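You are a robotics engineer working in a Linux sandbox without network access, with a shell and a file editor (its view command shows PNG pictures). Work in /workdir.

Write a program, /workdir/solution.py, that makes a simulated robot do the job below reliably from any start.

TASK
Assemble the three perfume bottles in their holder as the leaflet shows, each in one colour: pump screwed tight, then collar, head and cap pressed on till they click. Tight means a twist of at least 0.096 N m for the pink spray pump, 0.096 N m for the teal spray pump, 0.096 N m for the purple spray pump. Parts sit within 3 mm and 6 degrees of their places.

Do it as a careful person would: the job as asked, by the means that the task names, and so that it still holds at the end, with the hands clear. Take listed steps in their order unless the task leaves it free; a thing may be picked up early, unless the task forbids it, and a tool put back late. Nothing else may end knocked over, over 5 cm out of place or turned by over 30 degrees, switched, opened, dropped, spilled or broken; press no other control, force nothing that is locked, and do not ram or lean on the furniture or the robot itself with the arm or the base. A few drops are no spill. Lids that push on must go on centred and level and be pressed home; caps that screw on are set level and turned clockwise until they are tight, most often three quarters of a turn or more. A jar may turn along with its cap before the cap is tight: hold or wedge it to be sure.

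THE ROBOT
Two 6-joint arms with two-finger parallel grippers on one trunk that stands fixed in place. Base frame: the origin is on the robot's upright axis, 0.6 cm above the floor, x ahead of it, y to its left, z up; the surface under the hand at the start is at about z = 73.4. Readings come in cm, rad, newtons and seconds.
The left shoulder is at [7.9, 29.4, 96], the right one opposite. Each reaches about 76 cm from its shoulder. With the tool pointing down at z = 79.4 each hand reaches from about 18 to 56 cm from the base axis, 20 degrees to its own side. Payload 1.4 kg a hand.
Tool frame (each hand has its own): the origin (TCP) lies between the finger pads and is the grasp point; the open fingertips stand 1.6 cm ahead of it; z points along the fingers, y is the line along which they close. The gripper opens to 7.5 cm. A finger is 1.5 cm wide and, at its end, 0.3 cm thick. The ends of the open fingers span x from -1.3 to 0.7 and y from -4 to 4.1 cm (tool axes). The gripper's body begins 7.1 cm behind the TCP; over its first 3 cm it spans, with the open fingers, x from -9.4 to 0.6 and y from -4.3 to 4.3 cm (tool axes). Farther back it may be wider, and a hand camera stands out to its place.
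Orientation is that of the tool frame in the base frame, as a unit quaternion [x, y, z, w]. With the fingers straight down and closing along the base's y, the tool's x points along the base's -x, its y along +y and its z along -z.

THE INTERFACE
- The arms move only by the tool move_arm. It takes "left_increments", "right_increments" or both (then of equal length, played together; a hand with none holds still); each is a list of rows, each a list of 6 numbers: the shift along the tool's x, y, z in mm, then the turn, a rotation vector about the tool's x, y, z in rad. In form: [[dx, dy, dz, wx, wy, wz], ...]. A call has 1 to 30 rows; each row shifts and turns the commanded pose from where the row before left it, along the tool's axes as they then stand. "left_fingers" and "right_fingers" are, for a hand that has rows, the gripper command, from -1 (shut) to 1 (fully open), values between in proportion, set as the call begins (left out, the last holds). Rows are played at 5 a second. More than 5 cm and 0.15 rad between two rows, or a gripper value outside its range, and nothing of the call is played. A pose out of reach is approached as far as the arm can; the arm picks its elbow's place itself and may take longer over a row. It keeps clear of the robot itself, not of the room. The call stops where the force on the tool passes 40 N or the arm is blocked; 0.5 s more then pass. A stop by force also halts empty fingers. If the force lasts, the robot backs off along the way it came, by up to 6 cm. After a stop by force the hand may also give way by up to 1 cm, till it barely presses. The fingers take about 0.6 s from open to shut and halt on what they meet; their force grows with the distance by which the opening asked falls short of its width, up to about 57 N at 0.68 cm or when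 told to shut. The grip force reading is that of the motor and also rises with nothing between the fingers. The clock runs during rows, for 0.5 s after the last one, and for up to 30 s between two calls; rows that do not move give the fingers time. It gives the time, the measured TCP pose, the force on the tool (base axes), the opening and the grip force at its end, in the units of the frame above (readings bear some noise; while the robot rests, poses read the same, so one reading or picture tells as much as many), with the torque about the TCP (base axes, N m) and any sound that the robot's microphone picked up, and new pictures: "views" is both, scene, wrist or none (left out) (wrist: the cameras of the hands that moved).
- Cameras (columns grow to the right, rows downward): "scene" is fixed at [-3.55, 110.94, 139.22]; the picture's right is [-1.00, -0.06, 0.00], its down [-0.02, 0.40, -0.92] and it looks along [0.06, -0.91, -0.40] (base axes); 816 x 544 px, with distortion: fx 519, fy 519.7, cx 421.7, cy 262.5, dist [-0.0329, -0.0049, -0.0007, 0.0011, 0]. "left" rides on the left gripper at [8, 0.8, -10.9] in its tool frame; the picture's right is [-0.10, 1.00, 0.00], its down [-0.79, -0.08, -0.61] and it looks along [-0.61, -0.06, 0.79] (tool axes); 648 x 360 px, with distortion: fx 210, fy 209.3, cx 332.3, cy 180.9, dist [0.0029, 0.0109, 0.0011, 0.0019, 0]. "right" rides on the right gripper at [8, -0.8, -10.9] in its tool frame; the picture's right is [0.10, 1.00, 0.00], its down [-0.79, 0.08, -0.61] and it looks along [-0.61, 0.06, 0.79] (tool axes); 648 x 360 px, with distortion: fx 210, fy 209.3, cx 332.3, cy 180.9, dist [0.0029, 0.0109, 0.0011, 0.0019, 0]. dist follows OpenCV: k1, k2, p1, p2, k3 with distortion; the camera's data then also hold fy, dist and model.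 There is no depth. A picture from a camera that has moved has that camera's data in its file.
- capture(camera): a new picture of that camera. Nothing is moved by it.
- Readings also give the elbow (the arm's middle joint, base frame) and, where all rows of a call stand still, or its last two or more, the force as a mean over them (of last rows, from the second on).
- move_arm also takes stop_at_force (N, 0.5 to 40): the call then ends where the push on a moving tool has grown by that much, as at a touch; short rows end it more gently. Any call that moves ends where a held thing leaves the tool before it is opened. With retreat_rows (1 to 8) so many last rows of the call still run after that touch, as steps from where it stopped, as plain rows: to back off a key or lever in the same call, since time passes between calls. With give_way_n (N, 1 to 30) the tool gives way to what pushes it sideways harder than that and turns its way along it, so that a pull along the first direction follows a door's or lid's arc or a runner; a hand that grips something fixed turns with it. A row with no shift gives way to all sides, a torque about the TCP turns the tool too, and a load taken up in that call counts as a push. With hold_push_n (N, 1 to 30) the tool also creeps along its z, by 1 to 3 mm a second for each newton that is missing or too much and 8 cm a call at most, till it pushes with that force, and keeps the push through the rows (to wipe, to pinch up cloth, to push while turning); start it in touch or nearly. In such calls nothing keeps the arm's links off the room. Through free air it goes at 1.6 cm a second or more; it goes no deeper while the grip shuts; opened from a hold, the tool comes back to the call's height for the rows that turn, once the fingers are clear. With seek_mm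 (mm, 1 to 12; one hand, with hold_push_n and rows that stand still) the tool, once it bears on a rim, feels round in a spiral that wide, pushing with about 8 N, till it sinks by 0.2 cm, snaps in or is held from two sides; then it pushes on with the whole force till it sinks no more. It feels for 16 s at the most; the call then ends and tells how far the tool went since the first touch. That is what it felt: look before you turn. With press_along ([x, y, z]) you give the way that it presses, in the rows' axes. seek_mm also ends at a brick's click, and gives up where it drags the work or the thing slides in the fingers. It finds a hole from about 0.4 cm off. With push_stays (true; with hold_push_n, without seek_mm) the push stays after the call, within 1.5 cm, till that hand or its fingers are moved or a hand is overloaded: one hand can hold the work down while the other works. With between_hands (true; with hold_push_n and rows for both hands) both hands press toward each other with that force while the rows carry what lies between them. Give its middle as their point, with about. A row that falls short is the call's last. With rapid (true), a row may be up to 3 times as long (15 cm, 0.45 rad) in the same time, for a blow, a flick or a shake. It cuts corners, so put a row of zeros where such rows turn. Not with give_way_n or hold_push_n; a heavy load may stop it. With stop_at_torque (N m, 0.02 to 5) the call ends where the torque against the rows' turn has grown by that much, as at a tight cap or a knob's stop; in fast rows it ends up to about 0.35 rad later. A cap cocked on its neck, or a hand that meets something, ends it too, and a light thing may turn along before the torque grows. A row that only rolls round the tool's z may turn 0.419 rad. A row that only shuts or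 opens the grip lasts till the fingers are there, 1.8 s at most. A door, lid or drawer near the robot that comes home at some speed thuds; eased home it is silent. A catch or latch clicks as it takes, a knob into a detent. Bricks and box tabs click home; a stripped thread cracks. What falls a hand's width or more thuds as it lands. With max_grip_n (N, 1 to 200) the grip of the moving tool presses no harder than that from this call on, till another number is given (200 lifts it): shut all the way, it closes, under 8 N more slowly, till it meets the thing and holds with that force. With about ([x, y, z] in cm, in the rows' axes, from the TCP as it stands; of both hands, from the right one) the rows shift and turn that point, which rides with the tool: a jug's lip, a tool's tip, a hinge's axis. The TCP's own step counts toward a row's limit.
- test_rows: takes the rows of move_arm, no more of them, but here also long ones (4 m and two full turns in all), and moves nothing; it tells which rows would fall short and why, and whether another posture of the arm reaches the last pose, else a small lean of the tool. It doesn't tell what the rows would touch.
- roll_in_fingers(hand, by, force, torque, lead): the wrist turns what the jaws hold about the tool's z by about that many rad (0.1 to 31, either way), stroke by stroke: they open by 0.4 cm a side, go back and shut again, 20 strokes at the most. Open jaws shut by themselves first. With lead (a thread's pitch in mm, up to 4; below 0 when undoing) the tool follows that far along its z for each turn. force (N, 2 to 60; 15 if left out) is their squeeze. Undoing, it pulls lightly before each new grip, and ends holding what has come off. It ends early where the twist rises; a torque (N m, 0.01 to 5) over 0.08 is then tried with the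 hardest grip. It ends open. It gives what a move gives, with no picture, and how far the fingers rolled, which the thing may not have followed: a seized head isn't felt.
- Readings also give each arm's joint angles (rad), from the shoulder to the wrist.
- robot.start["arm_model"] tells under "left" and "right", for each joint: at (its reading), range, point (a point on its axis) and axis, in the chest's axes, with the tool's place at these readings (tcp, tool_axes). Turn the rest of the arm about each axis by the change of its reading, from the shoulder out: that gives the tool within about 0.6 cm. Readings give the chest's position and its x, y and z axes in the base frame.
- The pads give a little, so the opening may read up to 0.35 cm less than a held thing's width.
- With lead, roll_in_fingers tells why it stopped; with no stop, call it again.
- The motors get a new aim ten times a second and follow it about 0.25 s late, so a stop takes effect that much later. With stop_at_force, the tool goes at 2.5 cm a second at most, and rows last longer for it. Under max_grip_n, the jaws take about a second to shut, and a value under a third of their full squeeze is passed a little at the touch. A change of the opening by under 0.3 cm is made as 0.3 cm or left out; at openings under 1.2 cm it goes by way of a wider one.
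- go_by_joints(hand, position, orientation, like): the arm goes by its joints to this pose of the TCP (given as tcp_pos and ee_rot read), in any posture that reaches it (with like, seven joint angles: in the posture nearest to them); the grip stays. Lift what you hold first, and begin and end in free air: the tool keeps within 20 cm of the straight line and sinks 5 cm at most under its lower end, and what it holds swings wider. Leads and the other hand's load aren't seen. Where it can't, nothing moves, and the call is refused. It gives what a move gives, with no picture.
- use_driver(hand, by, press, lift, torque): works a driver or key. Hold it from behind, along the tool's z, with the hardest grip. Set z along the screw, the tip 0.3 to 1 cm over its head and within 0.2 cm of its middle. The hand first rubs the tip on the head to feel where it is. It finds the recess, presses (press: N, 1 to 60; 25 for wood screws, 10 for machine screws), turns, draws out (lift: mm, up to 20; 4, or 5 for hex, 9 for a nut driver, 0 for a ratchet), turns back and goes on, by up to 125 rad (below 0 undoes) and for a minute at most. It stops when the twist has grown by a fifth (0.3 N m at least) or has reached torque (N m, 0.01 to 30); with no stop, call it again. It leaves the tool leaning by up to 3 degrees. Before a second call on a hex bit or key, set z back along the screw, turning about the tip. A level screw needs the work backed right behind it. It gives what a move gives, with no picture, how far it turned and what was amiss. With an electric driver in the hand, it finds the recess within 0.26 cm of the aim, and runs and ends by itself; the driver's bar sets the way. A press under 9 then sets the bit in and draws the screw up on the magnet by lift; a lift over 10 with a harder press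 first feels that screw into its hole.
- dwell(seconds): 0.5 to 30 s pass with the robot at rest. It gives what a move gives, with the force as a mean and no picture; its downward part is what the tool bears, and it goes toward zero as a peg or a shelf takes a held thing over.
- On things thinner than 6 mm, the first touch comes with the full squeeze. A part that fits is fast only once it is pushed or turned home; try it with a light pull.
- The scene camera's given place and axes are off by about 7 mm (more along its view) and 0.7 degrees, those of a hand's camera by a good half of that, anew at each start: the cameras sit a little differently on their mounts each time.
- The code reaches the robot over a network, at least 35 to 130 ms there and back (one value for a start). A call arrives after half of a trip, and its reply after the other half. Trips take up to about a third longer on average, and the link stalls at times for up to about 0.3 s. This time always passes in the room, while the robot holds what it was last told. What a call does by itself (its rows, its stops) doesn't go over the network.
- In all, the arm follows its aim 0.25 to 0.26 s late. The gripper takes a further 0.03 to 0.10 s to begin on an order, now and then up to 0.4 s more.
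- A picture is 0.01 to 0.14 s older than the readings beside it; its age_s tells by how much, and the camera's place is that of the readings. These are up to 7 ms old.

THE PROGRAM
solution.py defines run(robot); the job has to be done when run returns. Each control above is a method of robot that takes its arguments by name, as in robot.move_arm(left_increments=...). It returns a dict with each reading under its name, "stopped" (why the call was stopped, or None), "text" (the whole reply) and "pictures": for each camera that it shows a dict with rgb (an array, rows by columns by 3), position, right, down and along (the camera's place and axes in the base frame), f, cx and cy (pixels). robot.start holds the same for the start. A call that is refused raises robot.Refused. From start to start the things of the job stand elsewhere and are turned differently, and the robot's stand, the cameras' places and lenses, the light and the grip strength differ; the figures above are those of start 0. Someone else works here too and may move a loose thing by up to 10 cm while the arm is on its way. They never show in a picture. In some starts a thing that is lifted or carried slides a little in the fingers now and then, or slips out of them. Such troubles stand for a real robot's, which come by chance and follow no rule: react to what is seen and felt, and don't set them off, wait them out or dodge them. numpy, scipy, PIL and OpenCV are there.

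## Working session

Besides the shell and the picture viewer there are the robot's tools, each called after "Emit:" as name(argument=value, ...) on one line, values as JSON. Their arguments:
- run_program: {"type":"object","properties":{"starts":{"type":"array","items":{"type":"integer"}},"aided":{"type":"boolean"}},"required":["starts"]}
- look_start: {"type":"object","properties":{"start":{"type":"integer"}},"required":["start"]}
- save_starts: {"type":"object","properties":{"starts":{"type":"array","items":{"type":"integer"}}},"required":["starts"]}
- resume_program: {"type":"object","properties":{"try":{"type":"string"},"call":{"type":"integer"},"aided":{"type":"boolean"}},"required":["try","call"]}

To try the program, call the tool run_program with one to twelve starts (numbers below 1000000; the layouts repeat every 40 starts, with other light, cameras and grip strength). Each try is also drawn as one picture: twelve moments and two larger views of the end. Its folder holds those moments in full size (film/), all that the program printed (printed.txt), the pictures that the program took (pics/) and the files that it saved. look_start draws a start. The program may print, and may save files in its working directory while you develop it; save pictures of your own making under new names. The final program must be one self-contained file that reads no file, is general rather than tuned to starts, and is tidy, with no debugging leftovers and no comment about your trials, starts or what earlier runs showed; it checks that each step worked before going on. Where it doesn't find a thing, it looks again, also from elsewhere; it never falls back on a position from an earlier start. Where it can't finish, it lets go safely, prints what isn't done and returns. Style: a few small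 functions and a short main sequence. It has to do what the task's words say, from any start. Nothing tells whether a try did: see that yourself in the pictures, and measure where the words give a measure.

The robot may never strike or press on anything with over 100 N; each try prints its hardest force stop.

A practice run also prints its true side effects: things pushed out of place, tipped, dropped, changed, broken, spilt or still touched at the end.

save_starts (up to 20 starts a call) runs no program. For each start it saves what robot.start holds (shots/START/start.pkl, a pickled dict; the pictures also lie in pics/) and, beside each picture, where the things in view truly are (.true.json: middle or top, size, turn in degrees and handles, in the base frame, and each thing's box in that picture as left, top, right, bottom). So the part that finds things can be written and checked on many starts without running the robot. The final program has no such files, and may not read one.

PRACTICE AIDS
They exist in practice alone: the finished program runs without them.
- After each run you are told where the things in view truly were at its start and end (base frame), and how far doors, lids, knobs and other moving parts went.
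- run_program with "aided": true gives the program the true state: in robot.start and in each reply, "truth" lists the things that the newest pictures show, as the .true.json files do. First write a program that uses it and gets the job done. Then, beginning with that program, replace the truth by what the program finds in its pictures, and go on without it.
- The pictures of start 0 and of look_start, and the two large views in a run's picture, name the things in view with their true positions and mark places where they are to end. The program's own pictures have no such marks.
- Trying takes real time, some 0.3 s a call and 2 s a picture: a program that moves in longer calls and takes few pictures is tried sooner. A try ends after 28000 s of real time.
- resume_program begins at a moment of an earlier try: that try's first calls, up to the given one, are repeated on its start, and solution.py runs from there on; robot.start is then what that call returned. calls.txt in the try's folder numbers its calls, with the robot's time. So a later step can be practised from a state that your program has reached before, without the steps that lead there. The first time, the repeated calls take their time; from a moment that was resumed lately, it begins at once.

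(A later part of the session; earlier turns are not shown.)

```bash
cd /workdir && ls && wc -l src/* && cat src/a_geom.py src/b_things.py
```

```text
__pycache__
build.sh
pics
runs
shots
solution.py
src
start0
tmp
  148 src/a_geom.py
  127 src/b_things.py
  280 src/c_vision.py
  138 src/d_world.py
   75 src/dev_log.py
  205 src/e_arm.py
  255 src/f_find.py
  232 src/g_plan.py
  312 src/h_handle.py
  184 src/i_job.py
 1956 total
"""Assemble three perfume bottles in their holder: bottle, pump, collar, head and cap.

Lengths are in cm. The world frame is the base frame shifted so that the table top is z = 0.
A Kalman filter fits the outlines of all things to the hand cameras' pictures and, with them,
the errors of both arms. Grasps and paths are planned against that model of the room.
"""
import collections
import copy
import itertools

import cv2
import numpy as np
from scipy.spatial.transform import Rotation

# ---------------------------------------------------------------- geometry

X, Y, Z = np.eye(3)
DOWN = np.diag([-1.0, 1.0, -1.0])
norm = np.linalg.norm
inv = np.linalg.inv


def rot(vector):
    return Rotation.from_rotvec(vector).as_matrix()


def rotvec(matrix):
    return Rotation.from_matrix(matrix).as_rotvec()


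def pose(position=(0, 0, 0), axes=np.eye(3)):
    result = np.zeros(np.broadcast_shapes(np.shape(position)[:-1], axes.shape[:-2]) + (4, 4))
    result[..., :3, :3], result[..., :3, 3], result[..., 3, 3] = axes, position, 1
    return result


def apply(frame, points):
    offset = frame[:3, 3] if frame.ndim == 2 else frame[:, None, :3, 3]
    return points @ np.swapaxes(frame[..., :3, :3], -1, -2) + offset


def local(frame, points):
    return (points - frame[:3, 3]) @ frame[:3, :3]


def shifted(frames, shift):
    return pose(shift) @ frames


def nudge(frame, twist):
    """Shift a frame and turn it about its own origin, both in the outer axes."""
    return pose(frame[:3, 3] + twist[:3], rot(twist[3:]) @ frame[:3, :3])


def gap(start, end):
    """The twist that nudges start to end."""
    return np.r_[end[:3, 3] - start[:3, 3], rotvec(end[:3, :3] @ start[:3, :3].T)]


def lever(offset):
    """Matrix that carries a twist over to a point at the given offset."""
    result = np.eye(6)
    result[:3, 3:] = np.cross(np.eye(3), offset).T
    return result


def unit(vectors):
    return vectors / (norm(vectors, axis=-1, keepdims=True) + 1e-12)


def heading(vector):
    return np.arctan2(vector[1], vector[0])


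def spins(count):
    """Poses that are evenly turned about z."""
    return pose(axes=rot(np.outer(np.arange(count) * 2 * np.pi / count, Z)))


def tool_axes(yaw, tilt=0.0):
    """Tool axes with level jaws: fingers down, leaned forward by tilt, then turned by yaw."""
    return rot(np.multiply.outer(yaw, Z)) @ rot(np.multiply.outer(tilt, -Y)) @ DOWN


def as_balls(points):
    """Points as balls without size."""
    return np.concatenate([points, 0 * points[..., :1]], -1)


def box_distance(points, half):
    excess = np.abs(points) - half
    return norm(np.maximum(excess, 0), axis=-1) + np.minimum(excess.max(-1), 0)


# ---------------------------------------------------------------- kinematics

SHOULDERS = {"left": np.array([6.0, 30.0, 96.0]), "right": np.array([6.0, -30.0, 96.0])}
LINKS = np.array([[0, 0, 0], [2.0, 0, 0], [0, 0, 26.4], [24.5, 0, 6.0], [7.4, 0, 0], [0, 0, 0]])
JOINT_AXES = np.array([Z, Y, Y, Y, Z, X])
TOOL = pose([16.63, 0, -4.4], rot(Y * np.pi / 2))
LOWEST = np.array([-2.5, -1.53, -1.25, -1.535, -1.535, -2.059])
HIGHEST = np.array([2.5, 2.05, 1.48, 1.535, 1.535, 2.059])


def link_frames(joints):
    """The frames of the six joints and of the tool, from the shoulder."""
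    frames = [np.eye(4)]
    for link, axis, angle in zip(LINKS, JOINT_AXES, np.transpose(joints)):
        frames.append(frames[-1] @ pose(link, rot(np.multiply.outer(angle, axis))))
    return np.array(frames[1:] + [frames[-1] @ TOOL])


def joint_twists(joints):
    """The tool's twist for a unit turn of each joint, as columns."""
    frames = link_frames(joints)
    axes = np.einsum("nij,nj->ni", frames[:6, :3, :3], JOINT_AXES)
    return np.c_[np.cross(axes, frames[6, :3, 3] - frames[:6, :3, 3]), axes].T


def weight_torques(joints):
    """Rough torques (N m) that the arm's own weight puts on its joints."""
    frames = link_frames(joints)
    centres = np.vstack([frames[2:5, :3, 3], apply(frames[6], np.array([-4.4, 0, -9.0]))])
    weights = np.outer([1.0, 0.8, 0.5, 0.7], -0.098 * Z)
    return np.array([np.cross(centres - frame[:3, 3], weights)[max(j - 1, 0) if j < 5 else 3:].sum(0)
                     @ frame[:3, :3] @ JOINT_AXES[j] for j, frame in enumerate(frames[:6])])


def solve_joints(tools):
    """Joint angles for tool poses given from the shoulder, and their room to the limits."""
    side, along = tools[..., :3, 0], tools[..., :3, 2]
    wrist = tools[..., :3, 3] - TOOL[0, 3] * along + TOOL[2, 3] * side
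    swing = np.arctan2(wrist[..., 1], wrist[..., 0])
    out = np.stack([np.cos(swing), np.sin(swing), 0 * swing], -1)
    across = np.cross(Z, out)
    pitch = np.arctan2(-along[..., 2], (along * out).sum(-1))
    veer = np.arcsin(np.clip((along * across).sum(-1), -1, 1))
    hinge = np.sin(pitch)[..., None] * out + np.cos(pitch)[..., None] * Z
    roll = np.arctan2((tools[..., :3, 1] * hinge).sum(-1), -(side * hinge).sum(-1))
    reach = (wrist * out).sum(-1) - LINKS[1, 0] - LINKS[4, 0] * np.cos(pitch)
    rise = wrist[..., 2] + LINKS[4, 0] * np.sin(pitch)
    upper, fore = norm(LINKS[2]), norm(LINKS[3])
    bend = np.arccos(np.clip((reach ** 2 + rise ** 2 - upper ** 2 - fore ** 2) / (2 * upper * fore), -1, 1))
    shoulder = np.arctan2(reach, rise) - np.arctan2(fore * np.sin(bend), upper + fore * np.cos(bend))
    elbow = bend - np.arctan2(LINKS[3, 0], LINKS[3, 2])
    joints = np.stack([swing, shoulder, elbow, pitch - shoulder - elbow, veer, roll], -1)
    return joints, np.minimum(joints - LOWEST, HIGHEST - joints).min(-1)


# ---------------------------------------------------------------- things

COLOURS = ("pink", "teal", "purple")  # from left to right, as on the leaflet
KINDS = ("bottle", "pump", "collar", "head", "cap")  # in the leaflet's order
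POCKET_HALF, POCKET_STEP, POCKET_FLOOR, HOLDER_TOP = np.array([1.82, 2.21]), 8.5, 0.58, 2.12
# Heights above the bottle's foot at which a part rests loosely, and at which it is home.
SEATS = {"pump": (5.78, 5.24), "collar": (5.33, 5.2), "head": (7.5, 7.0), "cap": (5.63, 5.55)}
CORNERS = np.array([[1, 1], [-1, 1], [-1, -1], [1, -1]])


class Prism:
    """An upright prism on a rounded rectangle; given one half width only, a cylinder."""

    def __init__(self, bottom, top, half_x, half_y=None, radius=None, bevel=0.05):
        self.bottom, self.top, self.radius = bottom, top, radius or half_x
        self.half = np.array([half_x, half_y or half_x])
        angles = (np.arange(32) + 0.5) * np.pi / 16
        circle = np.c_[np.cos(angles), np.sin(angles)]
        rings = [(bottom, 0), (top - bevel, 0), (top - 0.3 * bevel, 0.3 * bevel), (top, 0.9 * bevel)]
        self.corners = np.vstack([np.c_[np.sign(circle) * (self.half - self.radius) + circle * (self.radius - inset),
                                        np.full(32, height)] for height, inset in rings])

    def distance(self, points):
        aside = box_distance(points[..., :2], self.half - self.radius) - self.radius
        above = np.maximum(self.bottom - points[..., 2], points[..., 2] - self.top)
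        return np.hypot(np.maximum(aside, 0), np.maximum(above, 0)) + np.minimum(np.maximum(aside, above), 0)


SHAPES = {
    "bottle": [Prism(0, 5.2, 2.08, 1.68, 0.28, 0.22), Prism(5.2, 6.2, 0.76)],
    "pump": [Prism(0, 1.5, 1.03)],
    "collar": [Prism(0, 0.35, 1.65), Prism(0, 1.65, 1.4, bevel=0.1)],
    "head": [Prism(0, 1.3, 0.68)],
    "cap": [Prism(0, 3.6, 1.64, bevel=0.1)],
    "holder": [Prism(0, HOLDER_TOP, 3.5, 12.5, 0.05)],
    "block": [Prism(0, 5.1, 8.5, 1.6, 0.2, 0.1)],
    "leaflet": [Prism(0, 30.0, 8.5, 21.0, 0.1)],
}
PUMP_RODS = [Prism(-4.27, -1.45, 0.15), Prism(-1.0, 0, 0.36), Prism(1.55, 2.45, 0.2)]  # tube, body, stem
POCKET = Prism(POCKET_FLOOR, 20, *POCKET_HALF, 0.05)
HOLDER_RIMS = [np.c_[CORNERS * half + [0, offset], np.full(4, HOLDER_TOP)] for half, offset in
               [(SHAPES["holder"][0].half, 0)] + [(POCKET_HALF, k * POCKET_STEP) for k in (-1, 0, 1)]]


class Thing:
    """A part or a fixture. While an arm holds it, its place is kept in that hand's frame."""

    def __init__(self, kind, colour, place=np.eye(4)):
        self.kind, self.colour, self.place = kind, colour, place
        self.prisms = SHAPES[kind]
        self.rods = PUMP_RODS if kind == "pump" else []
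        self.arm = None
        self.handled = False
        self.tumbled = False  # whether its outline leaves open which end is which
        self.turned = 0  # how far it has been screwed on
        self.presses = 0
        self.misses = 0  # pictures in a row that didn't show it where it should be

    def __str__(self):
        return f"{self.colour} {self.kind}"

    def at(self, place):
        twin = copy.copy(self)
        twin.place, twin.arm, twin.misses = place, None, 0
        return twin

    @property
    def frame(self):
        return self.arm.hand @ self.place if self.arm else self.place

    @property
    def middle(self):
        return apply(self.frame, Z * self.prisms[-1].top / 2)

    @property
    def skin(self):
        """A few points of the surface, in the thing's own frame."""
        return np.vstack([prism.corners[1::5] for prism in self.prisms] + [rod.corners[::24] for rod in self.rods])

    def distance(self, points):
        points = local(self.frame, points)
        distance = np.min([prism.distance(points) for prism in self.prisms + self.rods], axis=0)
        for offset in (-POCKET_STEP, 0, POCKET_STEP) if self.kind == "holder" else ():
            distance = np.maximum(distance, -POCKET.distance(points - offset * Y))
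        return distance

    def rests(self):
        """The poses in which the part can rest on the table, the usual one first."""
        turns = {"bottle": [0 * X, X, Y, 2 * X], "pump": [Y], "collar": [0 * Y, 1.12 * Y, 2 * Y]}.get(self.kind, [0 * Y, Y, 2 * Y])
        corners = np.vstack([prism.corners for prism in self.prisms])
        return [pose(-(corners @ axes[2]).min() * Z, axes) for axes in rot(np.array(turns) * np.pi / 2)]

    def join(self, part):
        """Make a part that is home a piece of this bottle's shape."""
        lift = SEATS[part.kind][1]
        self.prisms = self.prisms[:{"head": 3, "cap": 2}.get(part.kind, 1)]
        self.prisms += [Prism(prism.bottom + lift, prism.top + lift, prism.radius) for prism in part.prisms]
        self.rods = [Prism(rod.bottom + SEATS["pump"][1], rod.top + SEATS["pump"][1], rod.radius) for rod in PUMP_RODS[2:]]


# ---------------------------------------------------------------- the hand's shape

FULL_OPENING = 7.5
PAD = np.array([0, 0, 0.9])  # the middle of the fingertip pads, in the hand's frame
OPEN_TIP = np.array([0.6, 3.88, 1.42])  # the corner of an open finger that its camera sees topmost
# Sections of a finger: z, least x, greatest x and thickness.
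FINGER = np.array([[1.63, -0.6, 0.55, 0.25], [0.2, -1.6, 0.7, 0.45], [-1.8, -2.9, 0.7, 0.9],
                   [-3.9, -4.4, 0.7, 1.7], [-5.4, -9.4, 0.7, 2.35], [-7.0, -9.4, 0.7, 2.35]])
# Balls round the gripper's body, the camera's rod and the camera: centre and radius.
BODY = np.array([[x, y, -8.5, 2.0] for x in (-1.2, -4.4, -7.6) for y in (-3.2, 0, 3.2)]
                + [[-4.4, 0, z, 3.3] for z in (-12, -15, -18)]
                + [[x, 0, -12, 1.3] for x in (1, 3.5, 6)] + [[8.8, 0, -12, 2.2]])


def finger_corners(opening, sections=FINGER):
    """Corners of both fingers, by finger, section and corner."""
    return np.array([[[[x, side * (opening / 2 + y), z] for x in (least, (least + most) / 2, most) for y in (0, thick)]
                      for z, least, most, thick in sections] for side in (-1, 1)])


def hand_balls(opening):
    """The hand as balls (centre and radius) in its own frame."""
    sections = np.vstack([FINGER, (FINGER[1:4] + FINGER[:3]) / 2])
    points = finger_corners(opening, sections).reshape(-1, 3)
    return np.vstack([np.c_[points, np.zeros(len(points))], BODY])
```

```bash
cd /workdir && cat src/c_vision.py src/d_world.py
```

```text
# ---------------------------------------------------------------- pictures

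GREY_PATCH = np.s_[305:345, 230:400]  # the gripper's body, which gives the white balance


def sample(image, pixels):
    pixels = pixels.astype(np.float32)
    flat = pixels[None] if pixels.ndim == 2 else pixels
    values = cv2.remap(image, flat[..., 0], flat[..., 1], cv2.INTER_LINEAR, borderMode=cv2.BORDER_REPLICATE)
    return (values[0] if pixels.ndim == 2 else values).astype(np.float32) / 255


def colour_masks(rgb):
    logs = np.log(cv2.GaussianBlur(rgb.astype(np.float32), (0, 0), 0.7) + 6)
    logs -= logs[GREY_PATCH].mean((0, 1))
    red, light, blue = logs[..., 0] - logs[..., 1], logs[..., 1], logs[..., 2] - logs[..., 1]
    neutral = np.hypot(red, blue) < 0.16
    masks = {"pink": (red > 0.36) & (blue > -0.04) & (blue < 0.75 * red),
             "purple": (blue > 0.2) & (red > 0.1) & (blue > 0.9 * red),
             "teal": (red < -0.17) & (blue > 0.6 * red - 0.1),
             "wooden": (blue < -0.15) & (red > 0.03) & (red < 0.1 - 1.1 * blue),
             "white": neutral & (light > 0.55),
             "black": neutral & (light < 0.4)}
    wood = masks["wooden"]
    masks["pale"] = wood
    if wood.sum() > 1000:  # the holder's wood is yellower and lighter than the table's
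        yellow = blue * np.median(red[wood]) / np.median(blue[wood]) - red
        masks["pale"] = wood * np.clip((yellow + 0.12 * (light - np.median(light[wood]))) / 0.16, 0, 1)
    masks = {name: (mask * 255).astype(np.uint8) for name, mask in masks.items()}
    masks["purple"] = cv2.dilate(masks["purple"], np.ones((3, 3))) * (blue > -0.05)  # its edge drowns in the wood's colour
    return masks


class Picture:
    """A hand camera's picture with the state in which the arm took it."""

    def __init__(self, data, arm):
        self.arm, self.posture, self.opening = arm, arm.posture, arm.opening
        self.rgb = np.ascontiguousarray(data["rgb"], np.uint8)
        self.size = np.array(self.rgb.shape[1::-1])
        self.focal = np.array([data["f"], data.get("fy", data["f"])])
        self.centre = np.array([data["cx"], data["cy"]])
        self.distortion = np.array(data.get("dist", np.zeros(5)))
        self.masks = colour_masks(self.rgb)
        self.free = self.beside_gripper()

    @property
    def camera(self):
        return self.arm.true_hand(self.posture) @ self.arm.mount

    def project(self, points):
        """Pixels of points that are given in the camera's frame."""
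        x, y = np.moveaxis(points[..., :2] / np.maximum(points[..., 2:], 0.1), -1, 0)
        k1, k2, p1, p2 = self.distortion[:4]
        square = np.minimum(x * x + y * y, 4)
        radial = 1 + k1 * square + k2 * square ** 2 + 2 * np.clip(p1 * y + p2 * x, -0.01, 0.01)
        return np.stack([x * radial + p2 * square, y * radial + p1 * square], -1) * self.focal + self.centre

    def ray(self, pixel):
        ray = np.r_[(pixel - self.centre) / self.focal, 1]
        return ray + np.r_[(pixel - self.project(ray)) / self.focal, 0]

    def point_at(self, pixel, height):
        camera = self.camera
        ray = camera[:3, :3] @ self.ray(pixel)
        return camera[:3, 3] + ray * (height - camera[2, 3]) / min(ray[2], -0.01)

    def beside_gripper(self):
        """Mask of what neither the picture's border nor the hand itself hides."""
        hidden = np.full(self.rgb.shape[:2], 255, np.uint8)
        hidden[1:-1, 1:-1] = 0
        solids = [finger[k:k + 2].reshape(-1, 3) for finger in finger_corners(self.opening) for k in range(5)]
        solids.append(np.array(list(itertools.product((0.7, -4), (-5.5, 5.5), (-6.0, -13)))))
        for solid in solids:
            pixels = self.project(local(self.arm.mount, solid))
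            cv2.fillConvexPoly(hidden, cv2.convexHull(np.round(pixels).astype(np.int32)), 255)
        return 255 - cv2.dilate(hidden, np.ones((7, 7)))


def fingertip_pixels(pictures):
    """The open fingertips, which stay sharp in the mean of pictures from different places."""
    mean = np.mean([picture.rgb[..., 0] for picture in pictures], axis=0, dtype=np.float32)
    tips = []
    for side in (-1, 1):
        guess = pictures[0].project(local(pictures[0].arm.mount, OPEN_TIP * [1, side, 1]))
        left, top = np.round(guess).astype(int) - 35
        window = cv2.resize(mean[top:top + 70, left:left + 70], None, fx=4, fy=4, interpolation=cv2.INTER_CUBIC)
        dark = np.percentile(window[-40:], 8)
        mask = window < dark + 0.4 * (np.percentile(window, 60) - dark)
        labels = cv2.connectedComponents(mask.astype(np.uint8))[1]
        rows, columns = np.nonzero(labels == np.bincount(labels[-1], labels[-1] > 0).argmax())
        corner = np.array([columns[rows < rows.min() + 8].mean(), rows.min()])
        tips.append((corner + 0.5) / 4 - 0.5 + [left, top])
    return tips


# ---------------------------------------------------------------- outlines

class Outline:
    """Points on the outline that a thing should show in a picture."""

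    def __init__(self, thing, picture, camera):
        self.thing, self.picture, self.camera = thing, picture, camera
        self.view = inv(camera) @ thing.frame
        self.range = norm(thing.middle - camera[:3, 3])
        solids = HOLDER_RIMS if thing.kind == "holder" else [prism.corners for prism in thing.prisms]
        solids = [apply(self.view, solid) for solid in solids]
        self.hulls, self.points, self.normals = [], np.zeros((0, 3)), np.zeros((0, 2))
        pixels = picture.project(np.vstack(solids))
        self.low, self.high = pixels.min(0) - 3, pixels.max(0) + 3
        if thing.kind in (*KINDS, "holder") and (self.high > 0).all() and (self.low < picture.size).all():
            self.trace(solids)
        self.whole = max(len(self.points), 1)

    def trace(self, solids):
        owners = []
        for index, solid in enumerate(solids):
            if self.thing.kind == "holder":
                solid = np.vstack([np.linspace(a, b, 12) for a, b in zip(solid, np.roll(solid, 1, 0))])
                solid = solid[solid[:, 2] > 0.4 * norm(solid[:, :2], axis=1)]
            if len(solid) < 14 or solid[:, 2].min() < 1:
                continue
            flat = (solid[:, :2] / solid[:, 2:]).astype(np.float32)
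            start = solid[cv2.convexHull(flat, returnPoints=False).ravel()]
            corners = self.picture.project(start)
            sides = np.roll(corners, -1, 0) - corners
            normals = unit(sides[:, ::-1] * [1, -1])
            ends = np.cumsum(norm(sides, axis=1))
            steps = np.arange(0.01, ends[-1] - 0.01, max(1.5, ends[-1] / 90))
            side = np.searchsorted(ends, steps)
            rest = ((ends[side] - steps) / norm(sides[side], axis=1))[:, None]
            is_pocket = self.thing.kind == "holder" and index > 0
            self.points = np.vstack([self.points, start[side] * rest + np.roll(start, -1, 0)[side] * (1 - rest)])
            self.normals = np.vstack([self.normals, normals[side] * (-1 if is_pocket else 1)])
            owners += [len(self.hulls)] * len(side)
            real = norm(sides, axis=1) > 1e-3
            self.hulls.append((normals[real], (normals * corners).sum(1)[real]))
        if self.thing.kind != "holder" and len(self.hulls) > 1:
            outside = self.outside(self.pixels)
            outside[owners, np.arange(len(owners))] = np.inf
            self.keep(outside.min(0) > 1)

    @property
    def pixels(self):
        return self.picture.project(self.points)

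    def outside(self, pixels):
        """How far pixels lie outside each of the thing's convex pieces."""
        return np.array([(pixels @ normals.T - offsets).max(1) for normals, offsets in self.hulls])

    def keep(self, chosen):
        self.points, self.normals = self.points[chosen], self.normals[chosen]

    def in_sight(self, points, others):
        """Which of the points no other thing hides or blends with."""
        if not len(points):
            return np.zeros(0, bool)
        pixels, eye = self.picture.project(points), self.camera[:3, 3]
        clear = sample(self.picture.free, pixels) > 0.9
        for other in others:
            if other.thing is self.thing or (other.low > pixels.max(0)).any() or (other.high < pixels.min(0)).any():
                continue
            if other.thing.kind not in KINDS:
                clear &= ~blocks_sight(other.thing, apply(self.camera, points), eye)
            elif other.hulls and (other.range < self.range or other.thing.colour == self.thing.colour
                                  or self.thing.kind not in KINDS):
                clear &= other.outside(pixels).min(0) > 2
        return clear

    def contrast(self, reach):
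        """The best share of the outline that has the thing's colour inside only, and the points' shifts."""
        mask, pixels = self.picture.masks[self.thing.colour], self.pixels
        steps = np.linspace(-reach, reach, 2 * int(min(reach, 12)) + 1)
        turns = np.linspace(-reach, reach, 7) / 2 if self.thing.kind == "holder" else [0]
        moves = np.stack(np.meshgrid(steps, steps, turns), -1).reshape(-1, 1, 3)
        spokes = (pixels - pixels.mean(0))[:, ::-1] * [1, -1]
        spokes /= norm(spokes, axis=1).max() + 1e-9
        some = slice(0, None, len(pixels) // 50 + 1)
        places, across = pixels[some] + moves[..., :2] + moves[..., 2:] * spokes[some], self.normals[some] * max(1.2, reach / 10)
        scores = (sample(mask, places - across) - sample(mask, places + across)).mean(1)
        best = np.argmax(scores - 0.1 * norm(moves[:, 0], axis=1) / (reach + 1))
        return scores[best], moves[best, :, :2] + moves[best, :, 2:] * spokes

    def edge_offsets(self, offsets, reach):
        """How far out the picture's edge lies from each point, and where there is one."""
        pixels, rgb = self.pixels, self.picture.rgb

        def across(image, offsets, steps):
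            return sample(image, pixels[:, None] + (offsets[:, None] + steps)[..., None] * self.normals[:, None])

        steps = np.arange(-reach, reach + 0.1, 0.5)
        if self.thing.kind == "holder":
            inner, outer = (np.log(across(rgb, offsets + d, steps)[..., 1] + 0.03) for d in (-0.7, 0.7))
            strength = (inner - outer) * across(self.picture.masks["wooden"], offsets - 2, steps) / 0.07
        else:
            mask = self.picture.masks[self.thing.colour]
            strength = sum(across(mask, offsets - d, steps) - across(mask, offsets + d, steps)
                           for d in (0.5, 1.5, 2.5)) / 2.2
        offsets = offsets + steps[(strength * (1 - 0.03 * np.abs(steps))).argmax(1)]
        for _ in range(2):
            profile = across(rgb, offsets, np.arange(-2, 2.1, 0.5)) ** 1.8
            inner, outer = profile[:, :2].mean(1), profile[:, -2:].mean(1)
            weights, shade = inner - outer, unit(inner + outer)
            if self.thing.kind in KINDS:
                weights = weights - 0.8 * shade * (weights * shade).sum(1, keepdims=True)
            share = np.einsum("nkc,nc->nk", profile - outer[:, None], weights)
            share /= ((inner - outer) * weights).sum(1, keepdims=True) + 1e-9
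            offsets = offsets + 0.5 * np.clip(share[:, 1:-1], -0.2, 1.2).sum(1) - 1.75
        return offsets, strength.max(1) > 1

    def rod_offsets(self, others, shift, reach):
        """Points on the middle line of a pump's white rods, their normals and offsets."""
        spots = np.array([[height, rod.radius] for rod in self.thing.rods
                          for height in np.arange(rod.bottom + 0.25, rod.top - 0.15, 0.15)])
        points = apply(self.view, np.outer(spots[:, 0], Z))
        pixels = self.picture.project(points)
        widths = np.maximum(spots[:, 1] * self.picture.focal[0] / np.maximum(points[:, 2], 1), 1)
        normals = unit((self.picture.project(points + 0.01 * self.view[:3, 2]) - pixels)[:, ::-1] * [1, -1])
        steps = (normals @ shift)[:, None] + np.arange(-reach, reach + 0.1, 0.125)

        def blue(offsets):
            places = pixels[:, None] + (steps + offsets[:, None])[..., None] * normals[:, None]
            return sample(self.picture.rgb, places).min(-1)

        rises = [blue(side * (widths - 0.8)) - blue(side * (widths + 0.8)) for side in (-1, 1)]
        best = np.arange(len(points)), cv2.blur(rises[0] + rises[1], (7, 1)).argmax(1)
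        found = np.minimum(*rises)[best] > 0.02 + 0.1 * blue(0 * widths)[best]
        found &= self.in_sight(points, others) & (self.outside(pixels).min(0) > 2)
        return points[found], normals[found], steps[best][found]

    def slopes(self, points, normals):
        """Change of the points' offsets with a twist of the thing, in world axes."""
        depth = points[:, 2:]
        push = np.c_[normals, -(normals * points[:, :2] / depth).sum(1)] * self.picture.focal[0] / depth
        axes = self.camera[:3, :3]
        return np.c_[push @ axes.T, np.cross(points - self.view[:3, 3], push) @ axes.T]


def blocks_sight(fixture, points, eye):
    """Which points lie behind a box-shaped fixture; the holder's pockets are open."""
    prism, points, eye = fixture.prisms[0], local(fixture.frame, points), local(fixture.frame, eye)
    rays = eye - points + 1e-9
    crossings = [(np.r_[side * (prism.half + 0.15), height] - points) / rays
                 for side, height in ((-1, prism.bottom - 1), (1, prism.top + 0.15))]
    enters, leaves = np.minimum(*crossings).max(1), np.maximum(*crossings).min(1)
    hidden = (enters < leaves) & (leaves > 0) & (enters < 1)
    if fixture.kind == "holder":
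        for pocket in np.outer((-1, 0, 1), [0, POCKET_STEP]):
            ends = points[:, :2], (points + leaves[:, None] * rays)[:, :2]
            hidden &= np.max([box_distance(end - pocket, POCKET_HALF) for end in ends], axis=0) > 0
    return hidden


class Match:
    """The edges found along an outline, as normal equations for the thing's twist."""

    def __init__(self, outline, others, search, reach):
        self.thing = outline.thing
        self.plain = len(outline.points) > 0.6 * outline.whole and outline.range < 40
        self.filled = sample(outline.picture.masks[self.thing.colour], outline.pixels - 2.5 * outline.normals).mean()
        shifts = outline.contrast(search)[1] if search > reach else 0 * outline.normals
        shift, expected = shifts[0], (outline.normals * shifts).sum(1)
        offsets, found = outline.edge_offsets(expected, reach)
        self.share = np.mean(found & (np.abs(offsets) < 1))
        self.found = found.mean() > (0.2 if self.thing.kind not in KINDS else 0.4) and found.sum() >= 8
        expected = expected[found]
        slopes, offsets = outline.slopes(outline.points[found], outline.normals[found]), offsets[found]
        slopes = np.c_[slopes, outline.normals[found], np.ones(len(offsets))]
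        if self.thing.rods:
            points, normals, more = outline.rod_offsets(others, shift, max(reach, min(search, 8)))
            slopes = np.vstack([slopes, np.c_[outline.slopes(points, normals), normals, np.zeros(len(more))]])
            offsets, expected = np.r_[offsets, more], np.r_[expected, normals @ shift]
        weights = 1 / (1 + ((offsets - expected) / (0.3 * reach)) ** 2) ** 2 / (0.25 * reach) ** 2
        # The last three unknowns let a whole outline shift and swell a little, and are eliminated.
        matrix = slopes.T @ (slopes * weights[:, None]) + np.diag([0] * 6 + [100, 100, 25])
        vector = slopes.T @ (weights * offsets)
        carry = matrix[:6, 6:] @ inv(matrix[6:, 6:])
        self.matrix, self.vector = matrix[:6, :6] - carry @ matrix[6:, :6], vector[:6] - carry @ vector[6:]


# ---------------------------------------------------------------- the model of the room

STANDING = np.array([1, 1, 0.01, 0.002, 0.002, 0.2])  # doubt about a thing that stands on the table
LYING = np.array([1, 1, 0.5, 0.15, 0.15, 0.15])


class World:
    """All things and both arms' errors, with one joint covariance."""

    def __init__(self, robot):
        self.covariance = np.zeros((0, 0))
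        self.slots = {}
        self.things = {}
        self.lost = {(colour, kind): Thing(kind, colour) for kind in KINDS for colour in COLOURS}
        self.overview = []  # pictures of the whole table
        self.arms = [Arm(robot, side, self) for side in SHOULDERS]

    def doubt(self, owner, deviations, anew=False):
        """Add to the uncertainty of an arm or a thing, or set it anew."""
        if owner not in self.slots:
            self.slots[owner] = len(self.covariance) + np.arange(len(deviations))
            self.covariance = np.pad(self.covariance, (0, len(deviations)))
        slot = self.slots[owner]
        if anew:
            self.fade(slot, 0)
        self.covariance[slot, slot] += np.square(deviations)

    def fade(self, slot, factor):
        self.covariance[slot] *= factor
        self.covariance[:, slot] *= factor

    def add(self, thing, deviations):
        self.things[thing.colour, thing.kind] = thing
        self.lost.pop((thing.colour, thing.kind), None)
        self.doubt(str(thing), deviations, anew=True)

    def lose(self, thing):
        self.lost[thing.colour, thing.kind] = self.things.pop((thing.colour, thing.kind)).at(thing.frame)

    def fasten(self, part):
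        self.things[part.colour, "bottle"].join(self.things.pop((part.colour, part.kind)))

    def correct(self, step):
        for arm in self.arms:
            arm.correct(step[self.slots[arm]])
        for thing in self.things.values():
            thing.place = nudge(thing.place, step[self.slots[str(thing)]])

    def state(self):
        """What is needed to undo later corrections."""
        return [(owner, vars(owner).copy()) for owner in (*self.arms, *self.things.values())], self.covariance.copy()

    def restore(self, state):
        owners, self.covariance = state
        for owner, values in owners:
            vars(owner).update(values)

    def constrain(self, thing, frame, deviations, support=None):
        """Correct the model by knowing how a thing rests on the table or on another thing."""
        slopes = self.thing_slopes(thing)
        if support:
            slopes -= lever(frame[:3, 3] - support.frame[:3, 3]) @ self.thing_slopes(support)
        spread = self.covariance @ slopes.T
        gain = spread @ inv(slopes @ spread + np.diag(np.square(deviations)))
        self.correct(gain @ gap(thing.frame, frame))
        self.covariance = self.covariance - gain @ spread.T

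    def hand_slopes(self, arm, posture, point):
        """Twist of a point that rides with the hand, by all unknowns."""
        slopes = np.zeros((6, len(self.covariance)))
        slopes[:, self.slots[arm]] = lever(point - arm.true_hand(posture)[:3, 3]) @ arm.error_slopes(posture)
        return slopes

    def thing_slopes(self, thing):
        slopes, axes = np.zeros((6, len(self.covariance))), np.eye(3)
        if thing.arm:
            slopes, axes = self.hand_slopes(thing.arm, thing.arm.posture, thing.frame[:3, 3]), thing.arm.hand[:3, :3]
        slopes[:, self.slots[str(thing)]] = np.kron(np.eye(2), axes)
        return slopes

    def hand_over(self, thing, arm):
        """From now on the thing rides with this arm's hand or, given None, rests where it is."""
        slot, before = self.slots[str(thing)], self.thing_slopes(thing)
        thing.place, thing.arm = inv(arm.hand) @ thing.frame if arm else thing.frame, arm
        after, change = self.thing_slopes(thing), np.eye(len(self.covariance))
        change[slot] += after[:, slot].T @ (before - after)
        self.covariance = change @ self.covariance @ change.T

    def outlines(self, picture):
        camera = picture.camera
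        return [Outline(thing, picture, camera) for thing in self.things.values()]

    def matches(self, picture, covariance, widest, reach):
        """Each visible thing's match, with the slopes of its twist against the camera."""
        outlines = self.outlines(picture)
        camera_slopes = self.hand_slopes(picture.arm, picture.posture, np.zeros(3))
        for outline in outlines:
            outline.keep(outline.in_sight(outline.points, outlines))
            if len(outline.points) >= 10:
                slopes = self.thing_slopes(outline.thing) - lever(outline.thing.frame[:3, 3]) @ camera_slopes
                moves = outline.slopes(outline.points, outline.normals)
                spread = np.sqrt(np.max((moves @ (slopes @ covariance @ slopes.T) * moves).sum(1)) + 1e-6)
                yield Match(outline, outlines, min(3 * spread, widest), reach), slopes

    def observe(self, picture):
        """Correct the model by a picture. Gives, for things in view, the share of outline that fits."""
        size = len(self.covariance)
        change, covariance, matches = np.zeros(size), self.covariance, []
        for widest, reach in ((24, 4), (12, 4), (0, 3), (0, 2), (0, 2)):
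            matches = list(self.matches(picture, covariance, widest, reach))
            matrix, vector = np.zeros((size, size)), np.zeros(size)
            for match, slopes in matches:
                if match.found and (reach > 2 or match.share > 0.3):
                    matrix += slopes.T @ match.matrix @ slopes
                    vector += slopes.T @ match.vector
            covariance = np.linalg.solve(np.eye(size) + self.covariance @ matrix, self.covariance)
            step = covariance @ (vector + matrix @ change) - change
            change += step
            self.correct(step)
        self.covariance = (covariance + covariance.T) / 2
        for match, _ in matches:
            match.thing.misses = 0 if match.filled > 0.25 else match.thing.misses + match.plain
        return {match.thing: match.share for match, _ in matches}

    def clearance(self, balls, skip=(), table=True):
        """Least distance of each set of balls (centre and radius) from the table and the things on it."""
        points, radii = balls[..., :3], balls[..., 3]
        room = (points[..., 2] - radii).min(-1) + (0 if table else np.inf)
        for thing in self.things.values():
            if thing not in skip and not thing.arm:
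                size = 20 if thing.kind == "holder" or thing.kind == "block" else 30 if thing.kind == "leaflet" else 8
                near = np.square(points - thing.middle).sum(-1) < np.square(size + radii)
                distances = np.full(radii.shape, np.inf)
                distances[near] = thing.distance(points[near]) - radii[near]
                room = np.minimum(room, distances.min(-1) - (0.7 if thing.kind == "leaflet" else 0))
        return room
```

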